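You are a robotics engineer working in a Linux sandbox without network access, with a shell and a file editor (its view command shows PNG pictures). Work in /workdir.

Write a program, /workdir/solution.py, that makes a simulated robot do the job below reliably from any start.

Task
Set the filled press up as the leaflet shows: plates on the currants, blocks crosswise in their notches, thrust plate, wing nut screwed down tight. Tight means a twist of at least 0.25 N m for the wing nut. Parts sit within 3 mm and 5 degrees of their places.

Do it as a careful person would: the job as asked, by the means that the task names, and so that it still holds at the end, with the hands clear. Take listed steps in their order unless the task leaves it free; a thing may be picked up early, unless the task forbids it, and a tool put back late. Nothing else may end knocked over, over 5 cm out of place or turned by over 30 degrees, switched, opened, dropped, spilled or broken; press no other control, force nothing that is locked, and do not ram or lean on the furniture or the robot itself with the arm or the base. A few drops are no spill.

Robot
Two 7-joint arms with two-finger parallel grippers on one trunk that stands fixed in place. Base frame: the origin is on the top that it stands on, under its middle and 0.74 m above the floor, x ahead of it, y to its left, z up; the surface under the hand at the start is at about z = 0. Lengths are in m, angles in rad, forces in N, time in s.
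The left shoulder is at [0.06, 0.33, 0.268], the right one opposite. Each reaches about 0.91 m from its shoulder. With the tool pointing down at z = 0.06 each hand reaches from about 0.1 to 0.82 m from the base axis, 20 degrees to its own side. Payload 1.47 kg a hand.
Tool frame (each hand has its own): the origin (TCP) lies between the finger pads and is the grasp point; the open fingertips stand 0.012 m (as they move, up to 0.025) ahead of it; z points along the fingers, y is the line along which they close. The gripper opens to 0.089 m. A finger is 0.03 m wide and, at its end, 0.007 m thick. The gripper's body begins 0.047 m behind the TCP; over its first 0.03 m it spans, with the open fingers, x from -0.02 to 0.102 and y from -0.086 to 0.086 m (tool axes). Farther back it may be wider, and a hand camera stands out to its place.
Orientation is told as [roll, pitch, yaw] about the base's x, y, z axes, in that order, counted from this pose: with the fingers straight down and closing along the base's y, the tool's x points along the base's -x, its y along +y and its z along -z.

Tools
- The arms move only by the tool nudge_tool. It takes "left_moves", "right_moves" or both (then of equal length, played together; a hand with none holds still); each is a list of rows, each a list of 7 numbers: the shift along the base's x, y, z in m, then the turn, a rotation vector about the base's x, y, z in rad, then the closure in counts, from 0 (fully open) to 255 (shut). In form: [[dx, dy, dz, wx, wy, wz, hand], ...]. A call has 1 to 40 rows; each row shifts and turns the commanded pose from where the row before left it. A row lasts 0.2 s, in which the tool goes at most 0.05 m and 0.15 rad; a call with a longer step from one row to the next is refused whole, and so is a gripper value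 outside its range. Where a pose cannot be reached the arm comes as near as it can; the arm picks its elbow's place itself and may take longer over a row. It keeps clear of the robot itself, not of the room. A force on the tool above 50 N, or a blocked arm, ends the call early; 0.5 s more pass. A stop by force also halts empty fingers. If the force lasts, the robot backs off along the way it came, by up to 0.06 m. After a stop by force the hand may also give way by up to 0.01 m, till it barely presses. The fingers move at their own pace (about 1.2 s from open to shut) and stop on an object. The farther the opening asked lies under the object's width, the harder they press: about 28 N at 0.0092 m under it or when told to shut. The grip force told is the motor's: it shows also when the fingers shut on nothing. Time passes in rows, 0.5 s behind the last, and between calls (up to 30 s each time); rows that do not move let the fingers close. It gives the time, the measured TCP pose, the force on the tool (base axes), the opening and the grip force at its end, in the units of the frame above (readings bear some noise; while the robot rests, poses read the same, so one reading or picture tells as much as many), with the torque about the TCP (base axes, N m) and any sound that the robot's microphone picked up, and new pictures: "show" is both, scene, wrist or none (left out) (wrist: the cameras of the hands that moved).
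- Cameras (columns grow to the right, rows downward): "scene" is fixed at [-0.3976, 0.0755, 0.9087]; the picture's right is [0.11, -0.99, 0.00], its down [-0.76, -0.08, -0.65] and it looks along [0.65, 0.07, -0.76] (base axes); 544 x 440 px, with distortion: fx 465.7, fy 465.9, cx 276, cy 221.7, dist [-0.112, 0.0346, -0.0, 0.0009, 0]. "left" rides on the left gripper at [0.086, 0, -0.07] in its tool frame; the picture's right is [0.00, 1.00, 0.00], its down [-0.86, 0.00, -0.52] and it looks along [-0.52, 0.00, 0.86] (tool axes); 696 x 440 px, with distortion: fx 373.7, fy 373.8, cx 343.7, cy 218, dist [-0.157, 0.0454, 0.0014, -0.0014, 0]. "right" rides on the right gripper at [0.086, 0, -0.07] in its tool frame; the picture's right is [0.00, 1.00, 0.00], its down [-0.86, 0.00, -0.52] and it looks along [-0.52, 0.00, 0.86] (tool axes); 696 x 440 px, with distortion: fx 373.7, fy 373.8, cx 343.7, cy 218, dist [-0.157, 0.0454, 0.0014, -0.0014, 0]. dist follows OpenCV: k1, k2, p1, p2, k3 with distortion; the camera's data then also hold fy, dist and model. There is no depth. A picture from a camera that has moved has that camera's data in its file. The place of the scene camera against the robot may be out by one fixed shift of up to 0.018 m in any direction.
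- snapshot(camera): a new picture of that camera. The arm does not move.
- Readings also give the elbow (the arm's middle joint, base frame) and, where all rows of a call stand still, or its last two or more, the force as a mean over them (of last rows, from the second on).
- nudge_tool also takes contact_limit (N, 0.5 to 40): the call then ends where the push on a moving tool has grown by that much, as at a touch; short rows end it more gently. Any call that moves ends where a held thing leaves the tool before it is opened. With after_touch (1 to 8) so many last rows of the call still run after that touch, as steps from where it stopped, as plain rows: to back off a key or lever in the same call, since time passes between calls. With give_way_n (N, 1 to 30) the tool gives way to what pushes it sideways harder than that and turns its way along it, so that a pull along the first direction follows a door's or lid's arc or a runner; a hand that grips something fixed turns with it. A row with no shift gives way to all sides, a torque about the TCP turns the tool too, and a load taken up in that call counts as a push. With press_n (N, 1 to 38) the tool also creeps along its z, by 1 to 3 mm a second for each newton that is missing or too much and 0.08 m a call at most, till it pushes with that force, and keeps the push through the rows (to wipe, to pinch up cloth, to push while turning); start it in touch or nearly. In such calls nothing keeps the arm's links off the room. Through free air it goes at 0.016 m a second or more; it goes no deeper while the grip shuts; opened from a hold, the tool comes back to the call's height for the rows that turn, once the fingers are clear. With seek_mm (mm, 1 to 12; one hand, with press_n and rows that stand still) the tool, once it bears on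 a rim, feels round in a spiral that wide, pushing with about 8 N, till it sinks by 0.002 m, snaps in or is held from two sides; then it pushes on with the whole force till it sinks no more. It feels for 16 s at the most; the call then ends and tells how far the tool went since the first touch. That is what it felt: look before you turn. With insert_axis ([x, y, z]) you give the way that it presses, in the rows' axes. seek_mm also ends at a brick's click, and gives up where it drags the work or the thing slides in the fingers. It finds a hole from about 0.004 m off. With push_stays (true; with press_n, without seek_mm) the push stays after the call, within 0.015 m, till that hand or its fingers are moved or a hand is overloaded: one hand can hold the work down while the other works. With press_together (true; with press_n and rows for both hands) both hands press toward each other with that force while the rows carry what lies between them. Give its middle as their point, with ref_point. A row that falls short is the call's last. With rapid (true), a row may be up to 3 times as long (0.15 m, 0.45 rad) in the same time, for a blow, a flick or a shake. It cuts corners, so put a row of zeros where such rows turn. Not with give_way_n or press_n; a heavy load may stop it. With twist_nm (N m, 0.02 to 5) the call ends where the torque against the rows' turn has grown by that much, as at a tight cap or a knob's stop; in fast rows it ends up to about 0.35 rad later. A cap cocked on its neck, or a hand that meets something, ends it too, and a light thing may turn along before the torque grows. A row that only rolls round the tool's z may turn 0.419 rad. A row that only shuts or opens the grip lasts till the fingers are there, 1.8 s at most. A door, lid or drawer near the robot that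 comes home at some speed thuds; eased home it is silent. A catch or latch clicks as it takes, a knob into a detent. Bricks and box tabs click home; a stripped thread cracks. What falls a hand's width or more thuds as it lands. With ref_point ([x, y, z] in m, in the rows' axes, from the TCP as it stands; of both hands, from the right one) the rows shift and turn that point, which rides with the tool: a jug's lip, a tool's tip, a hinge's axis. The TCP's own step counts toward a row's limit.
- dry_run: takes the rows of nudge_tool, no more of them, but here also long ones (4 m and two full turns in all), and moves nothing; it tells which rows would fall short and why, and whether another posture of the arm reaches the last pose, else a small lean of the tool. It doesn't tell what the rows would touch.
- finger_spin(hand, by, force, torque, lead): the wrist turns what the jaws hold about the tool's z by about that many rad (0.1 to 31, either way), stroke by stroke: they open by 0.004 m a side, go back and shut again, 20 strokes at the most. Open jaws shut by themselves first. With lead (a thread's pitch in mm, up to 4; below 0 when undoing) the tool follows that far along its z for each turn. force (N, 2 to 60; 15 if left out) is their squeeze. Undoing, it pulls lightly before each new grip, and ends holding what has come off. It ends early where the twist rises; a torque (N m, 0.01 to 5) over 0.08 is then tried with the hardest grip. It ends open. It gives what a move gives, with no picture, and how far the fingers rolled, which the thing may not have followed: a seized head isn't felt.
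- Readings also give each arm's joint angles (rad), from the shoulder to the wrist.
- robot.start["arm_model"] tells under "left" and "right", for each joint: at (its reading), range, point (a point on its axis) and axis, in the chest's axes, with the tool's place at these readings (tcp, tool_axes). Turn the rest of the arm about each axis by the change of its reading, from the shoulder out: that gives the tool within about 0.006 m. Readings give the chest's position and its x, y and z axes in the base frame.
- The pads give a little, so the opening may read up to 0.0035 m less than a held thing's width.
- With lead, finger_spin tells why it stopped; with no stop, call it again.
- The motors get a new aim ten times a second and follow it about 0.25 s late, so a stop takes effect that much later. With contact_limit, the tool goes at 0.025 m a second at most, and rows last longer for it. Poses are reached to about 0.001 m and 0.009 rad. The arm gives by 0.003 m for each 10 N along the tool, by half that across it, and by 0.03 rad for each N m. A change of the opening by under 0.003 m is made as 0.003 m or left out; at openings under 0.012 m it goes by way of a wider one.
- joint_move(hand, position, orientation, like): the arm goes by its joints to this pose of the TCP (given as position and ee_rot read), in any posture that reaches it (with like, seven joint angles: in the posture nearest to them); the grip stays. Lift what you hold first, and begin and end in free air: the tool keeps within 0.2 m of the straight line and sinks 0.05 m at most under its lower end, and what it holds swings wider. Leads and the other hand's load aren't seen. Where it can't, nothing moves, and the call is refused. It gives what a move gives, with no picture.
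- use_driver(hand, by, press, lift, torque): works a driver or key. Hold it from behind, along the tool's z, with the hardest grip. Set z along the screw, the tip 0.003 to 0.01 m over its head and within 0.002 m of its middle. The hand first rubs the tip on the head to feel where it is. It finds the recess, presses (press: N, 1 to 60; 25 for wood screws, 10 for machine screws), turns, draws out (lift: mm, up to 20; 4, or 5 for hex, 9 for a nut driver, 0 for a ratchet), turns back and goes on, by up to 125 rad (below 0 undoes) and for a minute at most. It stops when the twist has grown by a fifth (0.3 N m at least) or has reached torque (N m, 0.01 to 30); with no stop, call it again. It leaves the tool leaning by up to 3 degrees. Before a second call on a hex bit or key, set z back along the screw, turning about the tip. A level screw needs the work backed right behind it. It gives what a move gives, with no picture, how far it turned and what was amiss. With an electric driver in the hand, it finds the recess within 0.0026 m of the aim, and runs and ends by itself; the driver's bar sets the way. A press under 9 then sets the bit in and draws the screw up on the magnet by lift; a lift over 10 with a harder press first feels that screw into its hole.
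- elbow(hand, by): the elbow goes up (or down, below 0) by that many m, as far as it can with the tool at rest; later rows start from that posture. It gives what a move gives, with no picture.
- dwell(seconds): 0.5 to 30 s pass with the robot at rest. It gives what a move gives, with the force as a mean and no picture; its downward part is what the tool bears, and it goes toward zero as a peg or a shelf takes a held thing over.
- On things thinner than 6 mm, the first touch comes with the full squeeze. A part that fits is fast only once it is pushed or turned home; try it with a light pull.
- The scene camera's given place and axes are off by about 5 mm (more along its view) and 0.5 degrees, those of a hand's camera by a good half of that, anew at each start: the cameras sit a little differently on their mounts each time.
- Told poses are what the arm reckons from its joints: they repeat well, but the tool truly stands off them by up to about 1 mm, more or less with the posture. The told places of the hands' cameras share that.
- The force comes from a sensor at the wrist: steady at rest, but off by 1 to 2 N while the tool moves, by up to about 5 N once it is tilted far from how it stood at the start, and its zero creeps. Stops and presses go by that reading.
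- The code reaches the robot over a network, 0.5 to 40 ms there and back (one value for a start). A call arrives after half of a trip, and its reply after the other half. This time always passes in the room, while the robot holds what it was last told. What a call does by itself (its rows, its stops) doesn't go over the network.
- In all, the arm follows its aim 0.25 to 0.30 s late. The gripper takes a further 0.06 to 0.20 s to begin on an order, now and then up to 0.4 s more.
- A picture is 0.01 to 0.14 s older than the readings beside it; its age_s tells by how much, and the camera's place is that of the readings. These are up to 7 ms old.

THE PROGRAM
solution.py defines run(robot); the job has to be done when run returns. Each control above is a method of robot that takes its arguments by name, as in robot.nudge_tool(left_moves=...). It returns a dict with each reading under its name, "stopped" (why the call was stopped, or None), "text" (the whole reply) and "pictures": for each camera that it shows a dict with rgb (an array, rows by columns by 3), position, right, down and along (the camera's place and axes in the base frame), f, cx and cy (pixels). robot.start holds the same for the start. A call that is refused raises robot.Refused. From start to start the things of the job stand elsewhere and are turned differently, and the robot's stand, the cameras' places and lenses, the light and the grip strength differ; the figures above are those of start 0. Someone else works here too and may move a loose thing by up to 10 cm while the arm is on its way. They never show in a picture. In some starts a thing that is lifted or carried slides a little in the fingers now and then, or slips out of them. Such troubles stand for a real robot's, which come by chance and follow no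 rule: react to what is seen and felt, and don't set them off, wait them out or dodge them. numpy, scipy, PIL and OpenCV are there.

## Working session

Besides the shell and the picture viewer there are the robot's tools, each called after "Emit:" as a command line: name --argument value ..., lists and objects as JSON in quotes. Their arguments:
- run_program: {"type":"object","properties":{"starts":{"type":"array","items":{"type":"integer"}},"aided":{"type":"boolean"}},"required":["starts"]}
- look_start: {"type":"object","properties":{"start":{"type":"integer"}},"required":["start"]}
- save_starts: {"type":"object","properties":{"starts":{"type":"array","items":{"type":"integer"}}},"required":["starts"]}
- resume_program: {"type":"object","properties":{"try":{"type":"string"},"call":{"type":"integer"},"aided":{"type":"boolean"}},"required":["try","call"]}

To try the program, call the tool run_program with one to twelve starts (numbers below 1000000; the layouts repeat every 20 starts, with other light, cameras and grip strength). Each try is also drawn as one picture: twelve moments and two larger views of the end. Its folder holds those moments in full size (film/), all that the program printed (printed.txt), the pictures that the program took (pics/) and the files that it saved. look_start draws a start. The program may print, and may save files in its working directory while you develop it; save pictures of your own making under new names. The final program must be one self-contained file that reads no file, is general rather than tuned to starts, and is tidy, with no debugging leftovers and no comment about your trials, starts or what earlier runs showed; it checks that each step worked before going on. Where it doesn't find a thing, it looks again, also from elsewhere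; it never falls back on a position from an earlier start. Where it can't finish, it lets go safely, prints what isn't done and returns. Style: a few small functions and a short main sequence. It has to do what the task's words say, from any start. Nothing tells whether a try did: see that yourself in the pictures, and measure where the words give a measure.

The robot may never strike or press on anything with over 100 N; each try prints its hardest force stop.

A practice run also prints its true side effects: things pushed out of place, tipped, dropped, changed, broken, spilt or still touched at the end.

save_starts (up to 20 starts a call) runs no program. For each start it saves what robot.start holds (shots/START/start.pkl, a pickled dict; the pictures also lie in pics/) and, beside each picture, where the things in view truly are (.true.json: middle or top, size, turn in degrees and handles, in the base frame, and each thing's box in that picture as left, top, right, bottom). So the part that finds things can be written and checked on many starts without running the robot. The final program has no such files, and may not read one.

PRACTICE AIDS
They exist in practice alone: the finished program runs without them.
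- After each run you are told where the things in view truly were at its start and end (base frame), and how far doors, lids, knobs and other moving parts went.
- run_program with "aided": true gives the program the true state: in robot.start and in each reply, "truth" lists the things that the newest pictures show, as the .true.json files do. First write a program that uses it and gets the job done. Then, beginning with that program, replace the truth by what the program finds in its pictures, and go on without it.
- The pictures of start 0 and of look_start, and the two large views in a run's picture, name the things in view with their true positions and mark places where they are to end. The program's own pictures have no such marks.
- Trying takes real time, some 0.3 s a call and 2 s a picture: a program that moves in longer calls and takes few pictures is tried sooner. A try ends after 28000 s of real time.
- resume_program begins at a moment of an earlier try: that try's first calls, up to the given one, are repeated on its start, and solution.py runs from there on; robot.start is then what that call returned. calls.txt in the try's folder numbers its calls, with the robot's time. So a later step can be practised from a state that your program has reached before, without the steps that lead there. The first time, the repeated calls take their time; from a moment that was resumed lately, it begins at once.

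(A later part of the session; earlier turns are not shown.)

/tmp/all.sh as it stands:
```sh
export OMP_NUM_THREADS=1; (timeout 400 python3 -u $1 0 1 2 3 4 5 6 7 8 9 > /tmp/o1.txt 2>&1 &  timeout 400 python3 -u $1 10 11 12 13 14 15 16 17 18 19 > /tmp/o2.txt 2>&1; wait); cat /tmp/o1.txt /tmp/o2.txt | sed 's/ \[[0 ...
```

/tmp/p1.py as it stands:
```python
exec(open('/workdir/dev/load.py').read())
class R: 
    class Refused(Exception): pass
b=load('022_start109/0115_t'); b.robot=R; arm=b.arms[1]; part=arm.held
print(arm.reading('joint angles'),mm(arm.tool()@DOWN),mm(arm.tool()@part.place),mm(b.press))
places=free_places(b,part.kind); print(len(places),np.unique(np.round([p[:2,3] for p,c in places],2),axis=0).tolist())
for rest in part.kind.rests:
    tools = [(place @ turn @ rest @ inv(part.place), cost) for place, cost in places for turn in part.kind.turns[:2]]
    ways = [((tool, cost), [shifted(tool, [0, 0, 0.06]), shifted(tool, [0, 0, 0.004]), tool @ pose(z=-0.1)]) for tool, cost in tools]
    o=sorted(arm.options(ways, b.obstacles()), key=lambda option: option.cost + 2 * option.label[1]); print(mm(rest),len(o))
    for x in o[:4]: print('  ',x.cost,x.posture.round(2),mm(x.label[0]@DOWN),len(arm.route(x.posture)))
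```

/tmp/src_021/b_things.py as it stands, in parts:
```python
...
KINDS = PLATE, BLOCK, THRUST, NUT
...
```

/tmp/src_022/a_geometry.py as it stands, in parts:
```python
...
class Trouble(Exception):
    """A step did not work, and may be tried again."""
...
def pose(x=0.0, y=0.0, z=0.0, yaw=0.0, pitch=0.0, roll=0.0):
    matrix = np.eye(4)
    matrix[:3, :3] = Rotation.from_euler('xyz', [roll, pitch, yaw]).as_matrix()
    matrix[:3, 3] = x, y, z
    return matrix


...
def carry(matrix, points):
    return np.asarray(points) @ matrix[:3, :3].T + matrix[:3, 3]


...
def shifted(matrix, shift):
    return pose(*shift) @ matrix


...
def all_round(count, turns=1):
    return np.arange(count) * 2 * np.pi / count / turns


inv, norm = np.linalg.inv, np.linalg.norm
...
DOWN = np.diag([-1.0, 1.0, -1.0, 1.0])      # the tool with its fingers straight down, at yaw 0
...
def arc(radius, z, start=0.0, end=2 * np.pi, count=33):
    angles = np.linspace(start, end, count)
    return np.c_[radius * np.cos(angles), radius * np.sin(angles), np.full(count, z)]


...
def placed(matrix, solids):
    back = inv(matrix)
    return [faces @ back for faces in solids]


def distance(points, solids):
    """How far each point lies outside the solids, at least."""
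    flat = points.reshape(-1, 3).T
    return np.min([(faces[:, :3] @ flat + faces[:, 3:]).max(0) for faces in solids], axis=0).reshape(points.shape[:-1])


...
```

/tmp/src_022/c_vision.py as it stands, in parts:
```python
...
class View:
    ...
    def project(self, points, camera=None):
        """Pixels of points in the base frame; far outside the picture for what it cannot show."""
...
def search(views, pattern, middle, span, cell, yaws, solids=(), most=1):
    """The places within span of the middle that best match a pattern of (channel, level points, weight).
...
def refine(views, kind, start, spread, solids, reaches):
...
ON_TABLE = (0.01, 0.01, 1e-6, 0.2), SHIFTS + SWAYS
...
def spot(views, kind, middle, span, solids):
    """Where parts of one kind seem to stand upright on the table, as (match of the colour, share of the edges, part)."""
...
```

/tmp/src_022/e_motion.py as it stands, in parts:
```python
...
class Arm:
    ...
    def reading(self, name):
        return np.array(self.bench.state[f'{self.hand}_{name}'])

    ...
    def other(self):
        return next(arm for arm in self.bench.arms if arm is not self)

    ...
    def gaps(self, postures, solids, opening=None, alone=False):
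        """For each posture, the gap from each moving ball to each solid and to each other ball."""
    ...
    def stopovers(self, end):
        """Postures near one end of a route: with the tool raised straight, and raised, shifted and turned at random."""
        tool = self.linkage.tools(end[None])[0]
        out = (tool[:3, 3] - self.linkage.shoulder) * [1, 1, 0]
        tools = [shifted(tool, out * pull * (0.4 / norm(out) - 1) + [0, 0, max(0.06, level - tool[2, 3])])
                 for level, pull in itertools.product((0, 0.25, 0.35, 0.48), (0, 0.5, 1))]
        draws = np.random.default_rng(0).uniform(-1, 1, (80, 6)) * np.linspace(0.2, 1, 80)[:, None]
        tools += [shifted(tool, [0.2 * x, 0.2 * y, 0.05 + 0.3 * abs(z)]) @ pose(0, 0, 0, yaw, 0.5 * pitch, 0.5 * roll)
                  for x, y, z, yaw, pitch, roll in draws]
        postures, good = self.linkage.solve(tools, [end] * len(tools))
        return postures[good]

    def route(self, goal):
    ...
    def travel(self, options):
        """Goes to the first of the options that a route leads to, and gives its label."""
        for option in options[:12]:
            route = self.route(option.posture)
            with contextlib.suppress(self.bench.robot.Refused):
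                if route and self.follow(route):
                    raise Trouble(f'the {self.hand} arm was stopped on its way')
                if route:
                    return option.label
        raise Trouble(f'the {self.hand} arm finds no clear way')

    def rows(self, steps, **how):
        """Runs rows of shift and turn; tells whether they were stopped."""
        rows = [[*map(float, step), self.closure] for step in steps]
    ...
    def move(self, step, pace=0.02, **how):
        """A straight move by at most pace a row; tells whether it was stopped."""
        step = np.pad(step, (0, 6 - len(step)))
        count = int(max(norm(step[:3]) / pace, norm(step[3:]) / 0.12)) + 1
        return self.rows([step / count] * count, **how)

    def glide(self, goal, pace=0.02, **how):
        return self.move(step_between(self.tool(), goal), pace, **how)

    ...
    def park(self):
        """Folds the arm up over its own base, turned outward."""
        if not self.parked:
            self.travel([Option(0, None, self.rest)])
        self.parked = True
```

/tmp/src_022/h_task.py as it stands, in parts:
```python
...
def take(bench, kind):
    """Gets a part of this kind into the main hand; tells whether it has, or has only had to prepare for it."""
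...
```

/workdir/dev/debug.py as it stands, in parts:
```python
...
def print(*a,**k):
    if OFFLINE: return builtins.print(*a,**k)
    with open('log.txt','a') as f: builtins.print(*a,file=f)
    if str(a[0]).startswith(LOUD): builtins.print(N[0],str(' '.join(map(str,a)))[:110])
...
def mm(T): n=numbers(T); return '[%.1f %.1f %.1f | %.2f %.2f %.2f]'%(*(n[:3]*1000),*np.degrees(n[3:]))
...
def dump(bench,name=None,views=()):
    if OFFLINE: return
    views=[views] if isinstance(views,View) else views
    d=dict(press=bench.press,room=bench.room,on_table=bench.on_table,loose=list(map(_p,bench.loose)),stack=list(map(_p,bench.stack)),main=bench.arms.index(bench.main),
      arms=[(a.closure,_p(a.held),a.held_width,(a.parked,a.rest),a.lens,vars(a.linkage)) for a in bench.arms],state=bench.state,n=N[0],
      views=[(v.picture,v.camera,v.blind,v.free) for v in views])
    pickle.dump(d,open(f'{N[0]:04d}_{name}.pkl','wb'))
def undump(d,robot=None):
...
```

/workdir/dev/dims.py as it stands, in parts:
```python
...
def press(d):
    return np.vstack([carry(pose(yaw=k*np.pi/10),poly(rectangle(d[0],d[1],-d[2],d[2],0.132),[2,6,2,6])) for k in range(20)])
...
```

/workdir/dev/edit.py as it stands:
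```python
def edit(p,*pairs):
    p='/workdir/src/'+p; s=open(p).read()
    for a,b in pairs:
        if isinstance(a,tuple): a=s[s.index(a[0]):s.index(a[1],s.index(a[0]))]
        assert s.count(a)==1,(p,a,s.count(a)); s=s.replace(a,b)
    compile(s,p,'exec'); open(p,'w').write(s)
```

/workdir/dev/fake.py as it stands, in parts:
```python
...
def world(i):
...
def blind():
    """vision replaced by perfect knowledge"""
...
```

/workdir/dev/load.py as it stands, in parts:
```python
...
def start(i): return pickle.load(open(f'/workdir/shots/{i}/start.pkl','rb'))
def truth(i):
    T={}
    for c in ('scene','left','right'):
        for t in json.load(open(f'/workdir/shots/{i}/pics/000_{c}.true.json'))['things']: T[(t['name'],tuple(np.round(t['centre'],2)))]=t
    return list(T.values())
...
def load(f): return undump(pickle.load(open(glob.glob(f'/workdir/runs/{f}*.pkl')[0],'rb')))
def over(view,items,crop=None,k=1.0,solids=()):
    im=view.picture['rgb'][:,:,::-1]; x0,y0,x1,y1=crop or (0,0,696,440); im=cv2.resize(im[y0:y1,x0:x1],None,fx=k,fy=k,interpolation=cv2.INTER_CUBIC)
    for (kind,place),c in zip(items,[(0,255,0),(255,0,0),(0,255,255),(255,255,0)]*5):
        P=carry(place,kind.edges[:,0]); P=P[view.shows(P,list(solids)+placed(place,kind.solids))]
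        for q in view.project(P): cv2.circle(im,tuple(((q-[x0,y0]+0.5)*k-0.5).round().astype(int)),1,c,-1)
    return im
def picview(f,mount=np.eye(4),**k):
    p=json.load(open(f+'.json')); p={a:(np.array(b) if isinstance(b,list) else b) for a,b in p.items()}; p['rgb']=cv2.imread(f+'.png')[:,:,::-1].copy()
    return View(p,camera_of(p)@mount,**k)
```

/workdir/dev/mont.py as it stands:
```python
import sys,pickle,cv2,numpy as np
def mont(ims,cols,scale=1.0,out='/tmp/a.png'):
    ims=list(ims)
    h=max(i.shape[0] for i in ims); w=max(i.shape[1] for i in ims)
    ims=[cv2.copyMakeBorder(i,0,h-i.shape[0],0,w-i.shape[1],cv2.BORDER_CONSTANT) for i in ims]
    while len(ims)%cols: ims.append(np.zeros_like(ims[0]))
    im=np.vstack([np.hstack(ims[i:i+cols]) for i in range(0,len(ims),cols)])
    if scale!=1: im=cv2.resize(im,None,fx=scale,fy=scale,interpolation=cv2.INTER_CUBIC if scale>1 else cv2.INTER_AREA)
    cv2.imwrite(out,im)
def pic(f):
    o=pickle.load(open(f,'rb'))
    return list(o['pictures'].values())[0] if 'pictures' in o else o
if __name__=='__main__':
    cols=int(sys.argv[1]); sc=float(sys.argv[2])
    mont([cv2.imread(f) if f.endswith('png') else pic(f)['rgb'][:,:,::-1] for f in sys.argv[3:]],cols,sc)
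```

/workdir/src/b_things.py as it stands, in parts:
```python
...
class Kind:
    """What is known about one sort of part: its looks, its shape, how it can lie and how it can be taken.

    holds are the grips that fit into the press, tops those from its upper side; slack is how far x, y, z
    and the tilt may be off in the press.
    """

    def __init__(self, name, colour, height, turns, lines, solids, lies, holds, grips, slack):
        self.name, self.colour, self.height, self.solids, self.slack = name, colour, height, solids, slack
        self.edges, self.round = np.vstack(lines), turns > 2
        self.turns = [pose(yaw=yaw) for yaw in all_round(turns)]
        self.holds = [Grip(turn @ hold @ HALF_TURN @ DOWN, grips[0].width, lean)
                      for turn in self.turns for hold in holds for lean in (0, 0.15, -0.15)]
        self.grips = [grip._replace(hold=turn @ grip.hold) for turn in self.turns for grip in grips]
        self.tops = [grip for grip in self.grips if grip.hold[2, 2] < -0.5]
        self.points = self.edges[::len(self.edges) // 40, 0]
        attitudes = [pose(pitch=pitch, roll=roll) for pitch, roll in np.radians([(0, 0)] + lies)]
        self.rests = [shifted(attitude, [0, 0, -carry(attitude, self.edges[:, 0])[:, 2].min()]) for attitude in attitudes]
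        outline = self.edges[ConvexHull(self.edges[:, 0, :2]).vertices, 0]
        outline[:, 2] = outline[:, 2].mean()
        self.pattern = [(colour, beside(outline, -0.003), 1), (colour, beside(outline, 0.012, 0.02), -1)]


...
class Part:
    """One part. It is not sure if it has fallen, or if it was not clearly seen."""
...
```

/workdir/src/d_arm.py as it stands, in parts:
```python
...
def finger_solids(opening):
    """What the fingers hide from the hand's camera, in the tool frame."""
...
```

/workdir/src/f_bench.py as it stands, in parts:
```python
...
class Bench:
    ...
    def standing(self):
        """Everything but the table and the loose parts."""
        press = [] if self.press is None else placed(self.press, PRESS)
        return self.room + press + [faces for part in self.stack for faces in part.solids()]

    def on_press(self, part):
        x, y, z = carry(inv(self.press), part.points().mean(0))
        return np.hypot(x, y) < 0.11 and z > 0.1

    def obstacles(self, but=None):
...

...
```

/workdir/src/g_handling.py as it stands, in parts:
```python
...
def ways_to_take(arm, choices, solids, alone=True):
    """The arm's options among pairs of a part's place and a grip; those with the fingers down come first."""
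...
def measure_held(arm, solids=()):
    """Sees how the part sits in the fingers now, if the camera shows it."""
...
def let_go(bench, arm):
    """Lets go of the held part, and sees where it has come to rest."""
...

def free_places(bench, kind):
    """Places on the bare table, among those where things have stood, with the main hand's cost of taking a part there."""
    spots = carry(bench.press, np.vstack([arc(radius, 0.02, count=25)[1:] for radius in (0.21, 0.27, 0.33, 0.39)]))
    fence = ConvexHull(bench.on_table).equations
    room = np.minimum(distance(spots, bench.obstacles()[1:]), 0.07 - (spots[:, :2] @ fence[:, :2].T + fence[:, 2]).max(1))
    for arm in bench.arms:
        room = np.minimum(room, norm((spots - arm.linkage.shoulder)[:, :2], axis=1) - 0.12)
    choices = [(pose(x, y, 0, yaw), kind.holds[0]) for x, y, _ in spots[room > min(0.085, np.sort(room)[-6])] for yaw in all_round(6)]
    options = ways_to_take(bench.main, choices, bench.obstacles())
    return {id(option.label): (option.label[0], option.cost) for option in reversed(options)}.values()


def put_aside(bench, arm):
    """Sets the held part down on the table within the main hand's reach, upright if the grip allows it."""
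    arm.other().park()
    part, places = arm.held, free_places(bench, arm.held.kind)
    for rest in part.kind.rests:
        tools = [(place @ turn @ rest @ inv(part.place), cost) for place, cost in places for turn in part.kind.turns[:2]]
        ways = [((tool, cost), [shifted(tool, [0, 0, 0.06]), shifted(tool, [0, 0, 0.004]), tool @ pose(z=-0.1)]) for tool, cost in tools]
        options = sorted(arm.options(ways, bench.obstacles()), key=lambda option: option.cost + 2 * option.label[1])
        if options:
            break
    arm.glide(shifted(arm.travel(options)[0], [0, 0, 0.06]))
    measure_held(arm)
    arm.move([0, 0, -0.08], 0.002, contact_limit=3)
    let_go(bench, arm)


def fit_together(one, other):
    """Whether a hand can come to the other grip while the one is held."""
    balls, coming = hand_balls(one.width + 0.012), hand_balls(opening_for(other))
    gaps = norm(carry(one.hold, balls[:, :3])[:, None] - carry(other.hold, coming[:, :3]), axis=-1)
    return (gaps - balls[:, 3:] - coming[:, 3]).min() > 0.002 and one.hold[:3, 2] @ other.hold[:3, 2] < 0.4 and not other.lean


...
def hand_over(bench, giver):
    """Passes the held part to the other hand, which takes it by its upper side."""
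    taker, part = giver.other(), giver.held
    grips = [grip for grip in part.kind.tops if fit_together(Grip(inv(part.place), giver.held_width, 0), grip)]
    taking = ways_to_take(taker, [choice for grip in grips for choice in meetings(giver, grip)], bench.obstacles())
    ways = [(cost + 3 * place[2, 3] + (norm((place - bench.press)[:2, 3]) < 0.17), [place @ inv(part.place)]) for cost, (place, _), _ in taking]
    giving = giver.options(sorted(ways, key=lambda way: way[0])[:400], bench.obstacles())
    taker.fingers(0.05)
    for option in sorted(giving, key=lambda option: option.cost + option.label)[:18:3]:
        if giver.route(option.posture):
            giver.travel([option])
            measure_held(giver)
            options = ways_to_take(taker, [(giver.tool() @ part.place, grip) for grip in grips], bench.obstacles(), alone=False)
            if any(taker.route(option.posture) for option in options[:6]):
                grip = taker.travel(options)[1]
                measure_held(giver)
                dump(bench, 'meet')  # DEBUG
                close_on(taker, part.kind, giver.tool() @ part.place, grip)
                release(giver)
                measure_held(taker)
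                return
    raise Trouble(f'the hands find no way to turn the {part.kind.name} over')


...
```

```bash
cd /workdir; cat dev/fake.py | cut -c1-330; cat /tmp/t12.py | cut -c1-260 | head -30
```

```text
exec(open('/workdir/dev/load.py').read())
class Fake:
    class Refused(Exception): pass
    def __init__(s,i): s.start=start(i); s.s=dict(s.start); s.s['stopped']=None; s.s['text']=''; s.n=0; s.L={h:Linkage(s.start,h) for h in ('left','right')}; s.b=None; s.floor=None
    def joint_move(s,hand,position,orientation,like):
        s.s=dict(s.s); s.s['stopped']=None; s.s[hand+'_position']=position; s.s[hand+'_ee_rot']=orientation; s.s[hand+'_joint angles']=like; s.n+=1; return s.s
    def nudge_tool(s,left_moves=None,right_moves=None,**k):
        h='left' if left_moves else 'right'; s.s=dict(s.s); s.s['stopped']=None; T=pose(*s.s[h+'_position'],*s.s[h+'_ee_rot'][::-1])@DOWN
        rows=left_moves or right_moves; q=[s.s[h+'_joint angles']]; arm=s.b.arms[h=='right']; tot=np.sum(rows,0)
        if k.get('contact_limit')==3:
            floor=s.floor if s.floor and rows[0][2]>-0.0015 else None
            z=(T@arm.held.place)[2,3]-floor if floor else carry(T,arm.held.points())[:,2].min()
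            if z<-tot[2]: rows=[[0,0,-z,0,0,0,rows[0][6]]]; s.s['stopped']='changed by as much'
        if k.get('contact_limit')==7: s.s['stopped']='changed by as much'
        if k.get('twist_nm')==0.25: s.s['stopped']='changed by as much'; s.s[h+'_torque']=[0,0,1]
        for j,r in enumerate(rows):
            T[:3,3]+=r[:3]; T[:3,:3]=Rotation.from_rotvec(r[3:6]).as_matrix()@T[:3,:3]
            if j%4==3 or j==len(rows)-1: q,ok=s.L[h].solve([T],q)
        if not ok[0]: print('  !! nudge short',h,mm(T@DOWN),q[0])
        n=numbers(T@DOWN); s.s[h+'_position']=n[:3]; s.s[h+'_ee_rot']=n[3:][::-1]; s.s[h+'_joint angles']=q[0]; s.s[h+'_grip_width']=0.089*(1-r[6]/255) if r[6]<255 else arm.held_width; s.n+=1
        return s.s
import os
def world(i):
    P,L=pickle.load(open(f'/workdir/dev/world{i}.pkl','rb'))
    r=Fake(i); b=Bench(r); r.b=b; b.press=P; b.room+=placed(L,[LEAFLET])+placed(P@pose(0,0.43,0,np.pi),[WALL])
    K={k.name:k for k in KINDS}
    b.loose=[Part(K[t['name']],pose(*t['centre'][:2],0,np.radians(t['yaw']))@pose(0,-0.003*(t['name']=='pressing plate'))) for t in truth(i) if t['name'] in K]
    b.on_table=[P[:2,3],L[:2,3]]+[a.linkage.shoulder[:2] for a in b.arms]+[p.place[:2,3] for p in b.loose]
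    b.main=min(b.arms, key=lambda arm: norm(arm.linkage.shoulder - P[:3, 3]) - 0.1 * (arm.hand == 'left'))
    for a in b.arms:
        q=a.reading('joint angles'); q[6]-=2.6*np.sign(q[6]); a.swing(q)
    return r,b
def blind():
    """vision replaced by perfect knowledge"""
    g=globals()
    g['fit']=lambda views,kind,start,freedom,solids=():(start,1.0)
    g['drift']=lambda *a:pose()
    g['see_nut']=lambda b,nut:(setattr(nut,'place',pose(*b.press[:2,3],0.216,numbers(nut.place)[3])),numbers(nut.place))[1]
    Bench.notice=lambda *a,**k:None
    Arm.look=lambda s:None
    def ex(b,p): p.sure=True
    g['examine']=ex
    def la(b,k): raise SystemExit('  missing in truth: '+k.name)
    g['look_around']=la
    _lo=lower_onto
    def lo(b,slots,*a): b.robot.floor=slots[0][2,3]; return _lo(b,slots,*a)
    g['lower_onto']=lo
    _tr=Arm.travel
    def tr(s,o):
        try: return _tr(s,o)
        except Trouble: import traceback; _print('     no way:',len(o),[f.name for f in traceback.extract_stack()[-4:-1]],mm(s.tool()@DOWN),s.reading('joint angles'),o[0].posture if o else ''); raise
    Arm.travel=tr
    _ro=Arm.route; g['ROUTES']=[]
    def ro(s,goal): t=time.time(); w=_ro(s,goal); ROUTES.append((time.time()-t,len(w))); return w
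    Arm.route=ro
    _bn=bring_near
    def bn(b,parts):
        try: return _bn(b,parts)
        except Trouble as e:
            if 'neither' in str(e): raise SystemExit('neither '+mm(parts[0].place))
            raise
    g['bring_near']=bn
    _print=g['print']
    g['print']=lambda *a:_print(*a) if str(a[0]).startswith(('Trying','BRING','  !!','  put','Not')) else None
exec(open('/workdir/dev/load.py').read())
class R: Refused=KeyError
b=load('022_start100/0265'); b.robot=R; a=b.arms[0]; print([mm(x.tool()@DOWN) for x in b.arms],a.reading('joint angles'),a.rest,a.linkage.range.T)
p=[p for p in b.loose if p.kind is THRUST][0]; o=ways_to(b,a,p,THRUST.holds); print(len(o),o[0].posture,[len(a.route(x.posture)) for x in o[:3]],len(a.route(a.rest)))
g=a.gaps(a.reading('joint angles')[None],b.obstacles())[0]; print(g.min(),np.unravel_index(g.argmin(),g.shape),g.shape,len(a.stopovers(a.reading('joint angles'))))
b=load('022_start109/0115_t'); b.robot=R; print([(mm(x.tool()@DOWN),x.held and mm(x.tool()@x.held.place),x.reading('joint angles'),x.parked) for x in b.arms])
for a in b.arms:
    g=a.gaps(a.reading('joint angles')[None],b.obstacles())[0]; print(g.min(),np.unravel_index(g.argmin(),g.shape),g.shape,len(a.stopovers(a.reading('joint angles'))),len(a.route(a.rest)))
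```

```bash
cd /workdir; python3 - <<'E'
import sys; sys.path.insert(0,'/workdir/dev')
from edit import edit
edit('e_motion.py',("""                    return option.label
        raise""","""                    return option.label
        if options and not (self.held or self.parked or options[0].posture is self.rest):
            self.park()
            return self.travel(options)
        raise"""))
edit('g_handling.py',(("def free_places","def fit_together"),'''def free_places(bench, kind):
    """Places on the bare table, among those where things have stood, with the main hand's cost of taking a part there."""
    spots = carry(bench.press, np.vstack([arc(radius, 0.02, count=25)[1:] for radius in (0.21, 0.27, 0.33, 0.39)]))
    fence = ConvexHull(bench.on_table).equations
    rooms = [distance(spots, bench.obstacles()[1:]), 0.07 - (spots[:, :2] @ fence[:, :2].T + fence[:, 2]).max(1)]
    rooms += [norm((spots - arm.linkage.shoulder)[:, :2], axis=1) - 0.12 for arm in bench.arms]
    crowding = {(x, y): 40 * max(0.085 - room, 0) for (x, y, _), room in zip(spots, np.min(rooms, axis=0)) if room > 0.055}
    choices = [(pose(x, y, 0, yaw), kind.holds[0]) for x, y in crowding for yaw in all_round(6)]
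    return {id(place): (place, cost + crowding[tuple(place[:2, 3])])
            for cost, (place, _), _ in reversed(ways_to_take(bench.main, choices, bench.obstacles()))}.values()


def put_aside(bench, arm):
    """Sets the held part down on the table within the main hand's reach, upright if the grip allows it."""
    arm.other().park()
    part, places = arm.held, free_places(bench, arm.held.kind)
    for rest in part.kind.rests:
        tools = [(place @ turn @ rest @ inv(part.place), cost) for place, cost in places for turn in part.kind.turns[:2]]
        ways = [((tool, cost), [shifted(tool, [0, 0, 0.06]), shifted(tool, [0, 0, 0.004]), tool @ pose(z=-0.1)])
                for tool, cost in tools]
        options = sorted(arm.options(ways, bench.obstacles()), key=lambda option: option.cost + 2 * option.label[1])
        if options:
            break
    else:
        hand_over(bench, arm)
        raise Trouble(f'the {arm.hand} hand found no place for the {part.kind.name}')
    arm.glide(shifted(arm.travel(options)[0], [0, 0, 0.06]))
    measure_held(arm)
    arm.move([0, 0, -0.08], 0.002, contact_limit=3)
    let_go(bench, arm)


'''),
("""    taking = ways_to_take(taker, [choice""","""    grips = [grip for grip in grips if grip.hold[2, 2] < -0.8] or grips
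    taking = ways_to_take(taker, [choice"""))
E
sed -i 's/b.room+=placed(L,\[LEAFLET\])/b.room+=placed(L@pose(0.012),LEAFLET.solids)/' dev/fake.py
python3 /tmp/p1.py | cut -c1-200
cat > /tmp/tip.py <<'E'
exec(open('/workdir/dev/fake.py').read()); blind()
import builtins,random
# every kind in every attitude at the place of a random part: can it be brought upright and taken?
for i in map(int,sys.argv[1:]):
    random.seed(i); res=[]
    for kind in KINDS:
      for ri,rest in random.sample(list(enumerate(kind.rests))[1:],min(2,len(kind.rests)-1)):
        r,b=world(i); b.main.other().park(); t=time.time()
        old=random.choice(b.loose); b.loose=[p for p in b.loose if p is not old and p.kind is not kind]
        p=Part(kind,pose(*old.place[:2,3],0,random.uniform(0,6.28))@rest); b.loose.append(p); P=p.place
        try:
            for k in range(5):
                try:
                    for a in b.arms:
                        if a.held: put_aside(b,a)
                    if take(b,kind): res.append(f'{kind.name[-4:]}{ri}:ok{k}'); break
                except Trouble as e: builtins.print('    ',e)
            else: res.append(f'{kind.name[-4:]}{ri}:FAIL')
        except SystemExit as e: res.append(f'{kind.name[-4:]}{ri}:NEITHER{P[:2,3].round(2)}')
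    builtins.print('== layout',i,*res,flush=True)
E
sed -i "s/('Trying','BRING','  !!','  put','Not')/('Trying','  !!','  put','Not')/" dev/fake.py
sed -i 's/timeout 400/timeout 560/g' /tmp/all.sh; bash /tmp/all.sh /tmp/tip.py
```

```text
[ 0.494 -0.354  0.183  2.702  1.632  1.007 -1.772] [266.3 43.4 233.1 | -132.12 54.32 -47.61] [259.7 99.4 218.4 | -48.66 -54.38 132.28] [417.3 219.2 0.0 | -135.25 0.00 0.00]
105 [[0.21, 0.22], [0.23, 0.03], [0.23, 0.41], [0.27, 0.07], [0.27, 0.37], [0.31, 0.04], [0.31, 0.4], [0.36, 0.42], [0.42, 0.43], [0.42, 0.49], [0.47, 0.42], [0.49, 0.48], [0.52, 0.04], [0.52, 0.4], [
[0.0 0.0 0.0 | 0.00 0.00 0.00] 0
[0.0 0.0 32.0 | 0.00 0.00 180.00] 0
[0.0 0.0 30.2 | 0.00 0.00 136.00] 0
[0.0 0.0 31.0 | 0.00 0.00 90.00] 0
[0.0 0.0 31.8 | 0.00 0.00 -144.00] 0
/workdir/src/g_handling.py:210: UserWarning: Gimbal lock detected. Setting third angle to zero since it is not possible to uniquely determine all angles.
  print('BRING', arm.hand, part.kind.name, 'tipped' * tipped, mm(part.place), N)  # DEBUG
/workdir/src/g_handling.py:95: UserWarning: Gimbal lock detected. Setting third angle to zero since it is not possible to uniquely determine all angles.
  print('  seen', mm(seen.place), 'was off by', mm(inv(expected.place) @ seen.place))  # DEBUG
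     the hands find no way to turn the press block over
/workdir/src/e_motion.py:69: UserWarning: Gimbal lock detected. Setting third angle to zero since it is not possible to uniquely determine all angles.
  postures = np.vstack([self.linkage.guesses(path[0]) for path in paths])
== layout 0 late4:ok1 late2:ok1 lock2:ok2 lock1:ok1 late1:ok1  nut5:ok1  nut3:ok1
== layout 1 late2:ok1 late3:ok1 lock2:ok1 lock1:ok1 late1:ok1  nut1:ok1  nut4:ok1
== layout 2 late1:ok1 late4:ok1 lock2:ok1 lock1:ok1 late1:ok1  nut5:ok1  nut3:ok1
== layout 3 late2:ok1 late3:ok1 lock1:ok1 lock2:ok1 late1:ok1  nut4:ok1  nut5:ok1
     no way: 5 ['bn', 'bring_near', 'grasp'] [170.1 -468.6 816.8 | 128.43 53.94 -0.00] [-0.9 -0.5  0.   0.8  0.   1.9  0. ] [ 2.6126  0.0124  0.      2.6977 -0.3998  1.4055 -1.4577]
     the right arm finds no clear way
     no way: 5 ['bn', 'bring_near', 'grasp'] [170.1 -468.6 816.8 | 128.43 53.94 -0.00] [-0.9 -0.5  0.   0.8  0.   1.9 -0. ] [ 2.6126  0.0124  0.      2.6977 -0.3998  1.4055 -1.4577]
== layout 4 late2:NEITHER[ 0.64 -0.12] late4:FAIL lock1:ok1 lock2:ok1 late1:ok1  nut3:ok1  nut5:ok1
     the hands find no way to turn the press block over
== layout 5 late3:ok1 late4:ok1 lock2:ok2 lock1:ok1 late1:ok1  nut5:ok1  nut2:ok1
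== layout 6 late1:ok1 late2:ok1 lock2:ok1 lock1:ok1 late1:ok1  nut5:ok1  nut1:ok1
     the hands find no way to turn the press block over
== layout 7 late3:ok1 late1:ok1 lock1:FAIL lock2:ok1 late1:ok1  nut2:NEITHER[0.87 0.08]  nut1:NEITHER[ 0.89 -0.1 ]
== layout 8 late2:ok1 late4:ok1 lock1:ok1 lock2:ok1 late1:ok1  nut4:ok1  nut1:ok1
     the hands find no way to turn the pressing plate over
/workdir/src/e_motion.py:69: UserWarning: Gimbal lock detected. Setting third angle to zero since it is not possible to uniquely determine all angles.
  postures = np.vstack([self.linkage.guesses(path[0]) for path in paths])
/workdir/src/g_handling.py:210: UserWarning: Gimbal lock detected. Setting third angle to zero since it is not possible to uniquely determine all angles.
  print('BRING', arm.hand, part.kind.name, 'tipped' * tipped, mm(part.place), N)  # DEBUG
/workdir/src/g_handling.py:95: UserWarning: Gimbal lock detected. Setting third angle to zero since it is not possible to uniquely determine all angles.
  print('  seen', mm(seen.place), 'was off by', mm(inv(expected.place) @ seen.place))  # DEBUG
== layout 10 late1:ok1 late2:ok1 lock2:ok1 lock1:ok1 late1:ok1  nut2:ok1  nut3:ok1
     the hands find no way to turn the pressing plate over
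== layout 11 late4:FAIL late3:ok1 lock2:ok1 lock1:ok1 late1:ok1  nut4:ok1  nut2:ok1
     the hands find no way to turn the press block over
== layout 12 late4:ok1 late2:ok1 lock2:ok2 lock1:ok1 late1:ok1  nut5:ok1  nut2:ok1
== layout 13 late3:ok1 late2:ok1 lock1:ok1 lock2:ok1 late1:ok1  nut5:ok1  nut1:ok1
== layout 14 late1:ok1 late3:ok1 lock2:ok1 lock1:ok1 late1:ok1  nut3:ok1  nut5:ok1
<string>:60: UserWarning: Gimbal lock detected. Setting third angle to zero since it is not possible to uniquely determine all angles.
== layout 15 late2:ok1 late1:ok1 lock1:ok1 lock2:NEITHER[0.26 0.3 ] late1:ok1  nut4:ok1  nut3:ok1
== layout 16 late3:ok1 late2:ok1 lock2:ok1 lock1:ok1 late1:NEITHER[0.25 0.12]  nut5:ok1  nut3:ok1
     the hands find no way to turn the press block over
/workdir/src/g_handling.py:83: UserWarning: Gimbal lock detected. Setting third angle to zero since it is not possible to uniquely determine all angles.
  print('  lies', mm(inv(bench.press) @ part.place), 'share %.2f' % share, mm(part.place))  # DEBUG
     no way: 2 ['bn', 'bring_near', 'grasp'] [170.1 -468.8 816.7 | 128.45 53.95 0.01] [-0.9 -0.5  0.   0.8  0.   1.9 -0. ] [ 2.4335 -0.1904  0.      2.8876 -0.6292  1.472  -0.2848]
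     the right arm finds no clear way
== layout 17 late4:NEITHER[ 0.25 -0.19] late2:ok1 lock1:ok1 lock2:FAIL late1:ok1  nut5:ok1  nut1:ok1
```

```bash
cd /workdir; python3 - <<'E'
import sys; sys.path.insert(0,'/workdir/dev')
from edit import edit
edit('g_handling.py',("""    grips = [grip for grip in grips if grip.hold[2, 2] < -0.8] or grips\n""",""))
edit('b_things.py',("if grip.hold[2, 2] < -0.5]","if grip.hold[2, 2] < -0.5 and grip.hold[2, 0] > -0.6]"),
("holds are the grips that fit into the press, tops those from its upper side; slack is how far x, y, z\n    and the tilt may be off in the press.","holds are the grips that fit into the press, tops those that can stand it upright on the table; slack is\n    how far x, y, z and the tilt may be off in the press."))
E
sed -i '1i import warnings; warnings.simplefilter("ignore")' dev/load.py
for d in runs/01[6-9]* runs/02[01]*; do cat $d/log.txt $d/printed.txt 2>/dev/null | grep -h "SLIP" | awk '!s[$0]++' | sed "s|^|$(basename $d) |" | cut -c1-110; done | awk '!s[$1 $NF]++'
```

```text
019_start22 SLIP pressing plate [53] [501.9 370.4 176.8 | 112.51 0.52 -5.80]
019_start22 SLIP pressing plate [68] [482.5 369.4 35.8 | 110.70 0.00 0.00]
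019_start22 SLIP press block [187] [312.1 363.1 89.5 | 64.13 -0.49 0.39]
019_start22 SLIP press block [319] [221.1 172.2 35.2 | -51.11 0.00 -8.71]
019_start4 SLIP thrust plate [269] [671.5 -6.5 138.0 | 122.26 -0.03 -7.77]
019_start4 SLIP thrust plate [285] [651.1 20.5 144.3 | 61.28 -0.31 0.16]
019_start4 SLIP wing nut [358] [450.8 -39.8 261.9 | 30.06 0.11 -0.14]
020_start1 SLIP press block [148] [370.5 -43.6 121.8 | 22.64 -0.16 -0.11]
020_start7 SLIP press block [209] [256.2 38.8 83.4 | -12.72 -0.57 -0.11]
020_start9 SLIP pressing plate [34] [419.6 453.7 64.7 | -66.69 -2.53 2.45]
021_start16 SLIP press block [186] [158.6 -141.0 34.9 | 131.08 -4.74 -0.16]
021_start16 SLIP press block [213] [135.2 -149.9 35.1 | 117.46 0.06 8.59]
021_start16 SLIP press block [284] [350.3 437.5 75.7 | -77.89 7.71 9.64]
021_start16 SLIP press block [350] [344.7 -42.5 113.3 | 119.64 -0.31 -0.57]
021_start17 SLIP wing nut [318] [450.2 -40.3 262.8 | 30.06 -0.14 0.00]
021_start17 SLIP wing nut [337] [449.7 -42.7 255.0 | 171.39 -0.62 -0.46]
021_start17 SLIP wing nut [365] [451.0 -40.5 259.2 | -152.44 0.36 0.11]
021_start17 SLIP wing nut [393] [450.2 -41.7 260.6 | -149.84 0.00 0.34]
021_start17 SLIP wing nut [421] [451.4 -40.6 262.9 | 29.85 0.15 -0.40]
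021_start17 SLIP wing nut [442] [450.7 -39.1 307.5 | -132.42 3.30 -178.91]
021_start17 SLIP wing nut [470] [449.2 -41.2 286.6 | 32.80 -0.38 -0.63]
021_start17 SLIP wing nut [489] [448.9 -42.3 253.8 | 171.41 -0.56 -0.69]
021_start17 SLIP wing nut [508] [450.2 -39.3 259.2 | -150.25 0.01 -0.07]
021_start19 SLIP pressing plate [73] [577.7 320.0 72.6 | 138.12 0.87 -1.43]
021_start22 SLIP pressing plate [33] [552.8 434.4 127.7 | -24.70 -2.09 1.41]
021_start22 SLIP pressing plate [71] [433.9 384.7 34.5 | 134.99 -0.17 -0.11]
021_start24 SLIP wing nut [358] [450.5 -38.7 261.9 | 30.03 -0.13 -0.25]
021_start24 SLIP wing nut [377] [450.3 -40.3 253.4 | 171.91 -0.42 -0.58]
021_start24 SLIP wing nut [396] [451.1 -38.6 256.5 | -155.60 0.11 -0.23]
021_start24 SLIP wing nut [415] [450.3 -41.5 260.7 | -150.32 0.17 0.61]
```

```bash
cd /workdir; bash /tmp/all.sh /tmp/tip.py | grep -v "ok1$" ; grep -h "==" /tmp/o1.txt /tmp/o2.txt | grep -o "[a-z]*[0-9]:[A-Z][A-Z]*[^ ]*\( [^ ]*\]\)\?" | tr '\n' ' '; grep -c == /tmp/o?.txt
```

```text
     the hands find no way to turn the press block over
     no way: 5 ['bn', 'bring_near', 'grasp'] [170.1 -468.6 816.8 | 128.43 53.94 -0.00] [-0.9 -0.5  0.   0.8  0.   1.9  0. ] [ 2.6126  0.0124  0.      2.6977 -0.3998  1.4055 -1.4577]
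     the right arm finds no clear way
     no way: 5 ['bn', 'bring_near', 'grasp'] [170.1 -468.6 816.8 | 128.43 53.94 -0.00] [-0.9 -0.5  0.   0.8  0.   1.9 -0. ] [ 2.6126  0.0124  0.      2.6977 -0.3998  1.4055 -1.4577]
     the hands find no way to turn the press block over
     the hands find no way to turn the pressing plate over
     the hands find no way to turn the press block over
     no way: 1 ['take', 'grasp', 'park'] [367.7 -50.1 105.6 | 60.00 51.57 -0.00] [ 1.2798  0.8089 -0.6     1.483   0.1096  1.8238  2.7133] [-0.9 -0.5  0.   0.8  0.   1.9  0. ]
     the right arm finds no clear way
late2:NEITHER[ late4:FAIL late4:FAIL late1:FAIL /tmp/o1.txt:7
/tmp/o2.txt:5
/tmp/o3.txt:0
```

```bash
cat /tmp/o1.txt /tmp/o2.txt | uniq | cut -c1-150 | grep -B3 FAIL | head -40
```

```text
     the right arm finds no clear way
     no way: 5 ['bn', 'bring_near', 'grasp'] [170.1 -468.6 816.8 | 128.43 53.94 -0.00] [-0.9 -0.5  0.   0.8  0.   1.9 -0. ] [ 2.6126  0.0124  0.      
     the right arm finds no clear way
== layout 4 late2:NEITHER[ 0.64 -0.12] late4:FAIL lock1:ok1 lock2:ok1 late1:ok1  nut3:ok1  nut5:ok1
--
== layout 6 late1:ok1 late2:ok1 lock2:ok1 lock1:ok1 late1:ok1  nut5:ok1  nut1:ok1
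== layout 10 late1:ok1 late2:ok1 lock2:ok1 lock1:ok1 late1:ok1  nut2:ok1  nut3:ok1
     the hands find no way to turn the pressing plate over
== layout 11 late4:FAIL late3:ok1 lock2:ok1 lock1:ok1 late1:ok1  nut4:ok1  nut2:ok1
--
     the right arm finds no clear way
     no way: 1 ['take', 'grasp', 'park'] [367.7 -50.1 105.6 | 60.00 51.57 -0.00] [ 1.2798  0.8089 -0.6     1.483   0.1096  1.8238  2.7133] [-0.9 -0.5 
     the right arm finds no clear way
== layout 14 late1:FAIL late3:ok1 lock2:ok1 lock1:ok1 late1:ok1  nut3:ok1  nut5:ok1
```

```bash
cd /workdir; cat > /tmp/tip2.py <<'E'
exec(open('/workdir/dev/fake.py').read()); blind()
import builtins,random
i,which=int(sys.argv[1]),int(sys.argv[2]); random.seed(i); n=0
for kind in KINDS:
  for ri,rest in random.sample(list(enumerate(kind.rests))[1:],min(2,len(kind.rests)-1)):
    r,b=world(i); old=random.choice(b.loose); b.loose=[p for p in b.loose if p is not old and p.kind is not kind]
    p=Part(kind,pose(*old.place[:2,3],0,random.uniform(0,6.28))@rest); b.loose.append(p); n+=1
    if n-1==which: break
  else: continue
  break
b.main.other().park(); builtins.print(mm(p.place),b.main.hand,mm(b.press))
for k in range(3):
    try:
        for a in b.arms:
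            if a.held: put_aside(b,a)
        if take(b,kind): builtins.print('ok'); break
    except Trouble as e:
        builtins.print(e)
        for a in b.arms:
            q=a.reading('joint angles'); g=a.gaps(q[None],b.obstacles())[0]; builtins.print('  ',a.hand,q.round(2),mm(a.tool()@DOWN),a.held and mm(a.held.place),'gap %.3f'%g.min(),np.unravel_index(g.argmin(),g.shape),g.shape,len(a.stopovers(q)))
E
python3 /tmp/tip2.py 14 0 | cut -c1-230; python3 /tmp/tip2.py 11 0 | cut -c1-230
```

```text
[585.0 601.0 32.0 | -21.64 0.00 180.00] left [410.0 225.0 0.0 | -135.00 0.00 0.00]
     no way: 1 ['take', 'grasp', 'park'] [367.7 -50.1 105.6 | 60.00 51.57 -0.00] [ 1.2798  0.8089 -0.6     1.483   0.1096  1.8238  2.7133] [-0.9 -0.5  0.   0.8  0.   1.9  0. ]
the right arm finds no clear way
   left [-0.9 -0.5  0.   0.8  0.   1.9  0. ] [169.9 468.7 816.6 | -128.42 53.94 0.02] None gap 0.141 (np.int64(0), np.int64(59)) (36, 96) 1
   right [ 1.28  0.81 -0.6   1.48  0.11  1.82  2.71] [367.7 -50.1 105.6 | 60.00 51.57 -0.00] None gap 0.038 (np.int64(17), np.int64(51)) (36, 96) 50
     no way: 1 ['take', 'grasp', 'park'] [367.7 -50.1 105.6 | 60.00 51.57 -0.00] [ 1.2798  0.8089 -0.6     1.483   0.1096  1.8238  2.7133] [-0.9 -0.5  0.   0.8  0.   1.9  0. ]
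the right arm finds no clear way
   left [-0.9 -0.5  0.   0.8  0.   1.9  0. ] [169.9 468.7 816.6 | -128.42 53.94 0.02] None gap 0.141 (np.int64(0), np.int64(59)) (36, 96) 1
   right [ 1.28  0.81 -0.6   1.48  0.11  1.82  2.71] [367.7 -50.1 105.6 | 60.00 51.57 -0.00] None gap 0.038 (np.int64(17), np.int64(51)) (36, 96) 50
[108.0 -144.0 31.8 | 162.58 0.00 -144.00] left [345.0 150.0 0.0 | -135.00 0.00 0.00]
the hands find no way to turn the pressing plate over
   left [-0.9 -0.5  0.   0.8  0.   1.9 -0. ] [170.0 468.6 816.7 | -128.44 53.96 -0.00] None gap 0.111 (np.int64(0), np.int64(93)) (36, 131) 1
   right [ 2.75  0.17  0.    2.79 -0.62  1.34  0.94] [31.8 -178.5 64.8 | -62.98 -27.41 65.69] [11.7 6.0 54.0 | -0.00 51.57 90.00] gap 0.011 (np.int64(39), np.int64(50)) (78, 89) 66
the hands find no way to turn the pressing plate over
   left [-0.9 -0.5  0.   0.8  0.   1.9 -0. ] [170.0 468.6 816.7 | -128.44 53.96 -0.00] None gap 0.111 (np.int64(0), np.int64(93)) (36, 131) 1
   right [ 2.37  0.17  0.6   2.84 -0.75  1.38  1.01] [6.8 -181.5 64.8 | -45.55 -27.41 65.69] [11.7 6.0 54.0 | -0.00 51.57 90.00] gap 0.011 (np.int64(39), np.int64(50)) (78, 89) 75
the hands find no way to turn the pressing plate over
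   left [-0.9 -0.5  0.   0.8  0.   1.9 -0. ] [170.0 468.6 816.7 | -128.44 53.96 -0.00] None gap 0.111 (np.int64(0), np.int64(93)) (36, 131) 1
   right [ 2.37  0.17  0.6   2.84 -0.75  1.38  1.01] [6.8 -181.5 64.8 | -45.55 -27.41 65.69] [11.7 6.0 54.0 | -0.00 51.57 90.00] gap 0.011 (np.int64(39), np.int64(50)) (78, 89) 75
```

```bash
cd /workdir; python3 - <<'E'
import sys; sys.path.insert(0,'/workdir/dev')
from edit import edit
edit('e_motion.py',("""        return postures[good]
""","""        return np.vstack([postures[good], np.r_[end[0], self.rest[1:]], np.r_[end[0], self.rest[1:4], end[4:]]])
"""),('''"""Postures near one end of a route: with the tool raised straight, and raised, shifted and turned at random."""''','''"""Postures near one end of a route: with the tool raised straight, raised and shifted at random, and folded up."""'''))
E
python3 /tmp/tip2.py 14 0 | cut -c1-230;  python3 /tmp/tip2.py 4 1 | cut -c1-230; python3 /tmp/t12.py | head -3 | cut -c1-250
```

```text
[585.0 601.0 32.0 | -21.64 0.00 180.00] left [410.0 225.0 0.0 | -135.00 0.00 0.00]
ok
[98.0 -197.0 31.8 | 55.76 0.00 -144.00] left [450.0 -40.0 0.0 | 180.00 0.00 0.00]
     no way: 5 ['bn', 'bring_near', 'grasp'] [170.1 -468.6 816.8 | 128.43 53.94 -0.00] [-0.9 -0.5  0.   0.8  0.   1.9  0. ] [ 2.6126  0.0124  0.      2.6977 -0.3998  1.4055 -1.4577]
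the right arm finds no clear way
   left [-0.9 -0.5  0.   0.8  0.   1.9  0. ] [170.2 468.8 816.8 | -128.43 53.95 -0.00] None gap 0.174 (np.int64(8), np.int64(54)) (36, 94) 3
   right [-0.9 -0.5  0.   0.8  0.   1.9  0. ] [170.1 -468.6 816.8 | 128.43 53.94 -0.00] None gap 0.125 (np.int64(6), np.int64(56)) (36, 94) 2
     no way: 5 ['bn', 'bring_near', 'grasp'] [170.1 -468.6 816.8 | 128.43 53.94 -0.00] [-0.9 -0.5  0.   0.8  0.   1.9 -0. ] [ 2.6126  0.0124  0.      2.6977 -0.3998  1.4055 -1.4577]
the right arm finds no clear way
   left [-0.9 -0.5  0.   0.8  0.   1.9  0. ] [170.2 468.8 816.8 | -128.43 53.95 -0.00] None gap 0.174 (np.int64(8), np.int64(54)) (36, 94) 3
   right [-0.9 -0.5  0.   0.8  0.   1.9 -0. ] [170.1 -468.6 816.8 | 128.43 53.94 -0.00] None gap 0.125 (np.int64(6), np.int64(56)) (36, 94) 2
     no way: 5 ['bn', 'bring_near', 'grasp'] [170.1 -468.6 816.8 | 128.43 53.94 -0.00] [-0.9 -0.5  0.   0.8  0.   1.9 -0. ] [ 2.6126  0.0124  0.      2.6977 -0.3998  1.4055 -1.4577]
the right arm finds no clear way
   left [-0.9 -0.5  0.   0.8  0.   1.9  0. ] [170.2 468.8 816.8 | -128.43 53.95 -0.00] None gap 0.174 (np.int64(8), np.int64(54)) (36, 94) 3
   right [-0.9 -0.5  0.   0.8  0.   1.9 -0. ] [170.1 -468.6 816.8 | 128.43 53.94 -0.00] None gap 0.125 (np.int64(6), np.int64(56)) (36, 94) 2
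['[-176.7 99.5 180.2 | 119.98 -0.11 0.00]', '[170.3 -468.5 816.6 | 128.69 53.92 0.29]'] [ 2.286 -0.422  0.079  2.592  0.04   0.97   1.288] [-0.9 -0.5  0.   0.8  0.   1.9  0. ] [[-2.9343 -1.9046 -2.9343  0.03   -2.9343 -1.5381 -2.9343]
 [ 2.9343  1.9395  2.9343  3.109   2.9343  2.9867  2.9343]]
98 [-0.5861  0.2912  0.      1.9924 -0.0001  0.8581  1.473 ] [0, 0, 0] 4
```

```bash
cd /workdir; cat > /tmp/g1.py <<'E'
exec(open('/workdir/dev/load.py').read())
import re
rows=[]
for f in sorted(glob.glob('/workdir/runs/02[12]*/*_survey.pkl'))[int(sys.argv[1])::2]:
    b=undump(pickle.load(open(f,'rb'))); s=int(re.search(r'start(\d+)',f).group(1)); d=f.rsplit('/',1)[0]
    if s==18: continue
    T=truth(s%20)
    for p in sorted(glob.glob(d+'/pics/0[012]*_[lr]*.png')):
        n=int(p.split('/')[-1][:3])
        if n>N[0]: continue
        v=picview(p[:-4]); a=b.arms['right' in p]; v.blind=placed(v.camera@inv(a.lens),finger_solids(0.089))
        eye,along=v.camera[:3,[3,2]].T; middle,span=eye + along * eye[2] / max(-along[2], 0.6), min(0.5, 1.3 * eye[2])
        for k in KINDS:
            for m,sh,part in spot([v],k,middle,span,b.standing()):
                if m+sh<1.1 or min(norm(part.place[:3, 3] - arm.linkage.shoulder) for arm in b.arms) > 0.95: continue
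                dist=min([norm(part.place[:2,3]-t['centre'][:2]) for t in T if t['name']==k.name]+[9]); anyd=min([norm(part.place[:2,3]-t['centre'][:2]) for t in T])
                rows.append((s,n,KINDS.index(k),m,sh,dist,anyd,*part.place[:2,3]))
pickle.dump(rows,open(f'/tmp/g{sys.argv[1]}.pkl','wb'))
E
export OMP_NUM_THREADS=1; (python3 /tmp/g1.py 0 & python3 /tmp/g1.py 1; wait); python3 - <<'E'
import pickle,numpy as np
np.set_printoptions(precision=2,suppress=True,linewidth=200)
r=np.array(pickle.load(open('/tmp/g0.pkl','rb'))+pickle.load(open('/tmp/g1.pkl','rb')))
for k in range(4):
    t=r[(r[:,2]==k)&(r[:,5]<0.012)]; print(k,len(t),'true match',np.percentile(t[:,3],[1,5,25,50]),'share',np.percentile(t[:,4],[1,5,25,50]),'sum',np.percentile(t[:,3]+t[:,4],[1,5,25,50]))
g=r[(r[:,6]>0.11)&(r[:,3]+r[:,4]>1.22)]; print(g[:,[0,1,2,3,4,6,7,8]][:40]); print(len(g))
E
```

```text
0 182 true match [0.52 0.56 0.75 0.91] share [0.69 0.74 0.81 0.85] sum [1.33 1.37 1.58 1.74]
1 376 true match [0.58 0.64 0.88 0.98] share [0.71 0.75 0.81 0.84] sum [1.38 1.45 1.69 1.8 ]
2 57 true match [0.51 0.52 0.62 0.7 ] share [0.64 0.67 0.74 0.81] sum [1.17 1.27 1.42 1.52]
3 74 true match [0.5  0.51 0.59 0.68] share [0.65 0.74 0.84 0.89] sum [1.23 1.34 1.48 1.57]
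[[109.     2.     1.     0.69   0.56   0.64   0.03   0.98]
 [ 24.     2.     1.     0.67   0.55   0.65   0.67   0.78]]
2
```

```bash
cd /workdir; cat > /tmp/g2.py <<'E'
exec(open('/workdir/dev/load.py').read())
import re
out=[]; seen=set()
for f in sorted(glob.glob('/workdir/runs/02[12]*/*_survey.pkl')+glob.glob('/workdir/runs/02[12]*/*_hover.pkl')):
    b=undump(pickle.load(open(f,'rb'))); s=int(re.search(r'start(\d+)',f).group(1)); d=f.rsplit('/',1)[0]
    if s==18: continue
    T=truth(s%20)
    for part in b.loose:
        anyd=min([norm(part.place[:2,3]-t['centre'][:2]) for t in T if t['name']==part.kind.name]+[9])
        key=(s,part.kind.name,tuple((part.place[:2,3]*10).round()))
        if anyd>0.12 and key not in seen and ('survey' in f or '021' in f) and not b.on_press(part):
            seen.add(key); print(s,f[-16:],part.kind.name,mm(part.place),round(anyd,2))
            if 'survey' in f:
                best=None
                for p in sorted(glob.glob(d+'/pics/0[012]*_[lr]*.png')):
                    if int(p.split('/')[-1][:3])>N[0]: continue
                    v=picview(p[:-4]); sh=refine([v],part.kind,part.place,ON_TABLE[0],[],(4,2))[1]
                    if best is None or sh>best[0]: best=sh,v
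                c=best[1].project(part.place[:3,3][None])[0].astype(int); x0=np.clip(c[0]-100,0,496); y0=np.clip(c[1]-100,0,240); print('    ',best[0])
                out.append(over(best[1],[(part.kind,part.place)],crop=(x0,y0,x0+200,y0+200)))
cv2.imwrite('/tmp/a.png',np.hstack(out[:7]))
E
python3 /tmp/g2.py
```

```text
14 4/0226_hover.pkl pressing plate [825.8 816.1 -0.0 | -45.07 0.00 0.00] 0.47
16 /0024_survey.pkl pressing plate [-122.7 -317.7 -0.0 | 134.38 0.00 0.00] 0.86
     0.32338308457711445
16 6/0297_hover.pkl press block [355.1 431.5 -0.0 | -66.64 0.00 0.00] 0.19
16 6/0517_hover.pkl wing nut [433.5 471.3 26.0 | -3.98 -1.93 177.65] 0.24
17 7/0280_hover.pkl thrust plate [314.4 -275.8 2.1 | 88.60 -0.37 -0.92] 0.58
19 9/0238_hover.pkl press block [532.8 107.4 -0.0 | 59.35 0.00 0.00] 0.25
19 9/0292_hover.pkl press block [531.2 402.8 0.4 | -59.83 0.05 0.06] 0.14
24 4/0342_hover.pkl wing nut [658.9 -40.0 -0.3 | -60.30 -0.99 -0.22] 0.21
100 /0023_survey.pkl pressing plate [-99.5 -352.3 -0.0 | -46.55 0.00 0.00] 0.91
     0.1891348088531187
102 /0024_survey.pkl pressing plate [679.0 -136.7 -0.0 | -135.75 0.00 0.00] 0.58
     0.4664429530201342
107 /0021_survey.pkl pressing plate [107.0 -485.3 -0.0 | -178.60 0.00 0.00] 0.7
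     0.12432432432432433
111 /0023_survey.pkl pressing plate [-181.3 -329.7 -0.0 | 134.82 0.00 0.00] 0.84
     0.3647959183673469
113 /0022_survey.pkl pressing plate [-87.8 -265.7 -0.0 | 135.62 0.00 0.00] 0.89
     0.384
```

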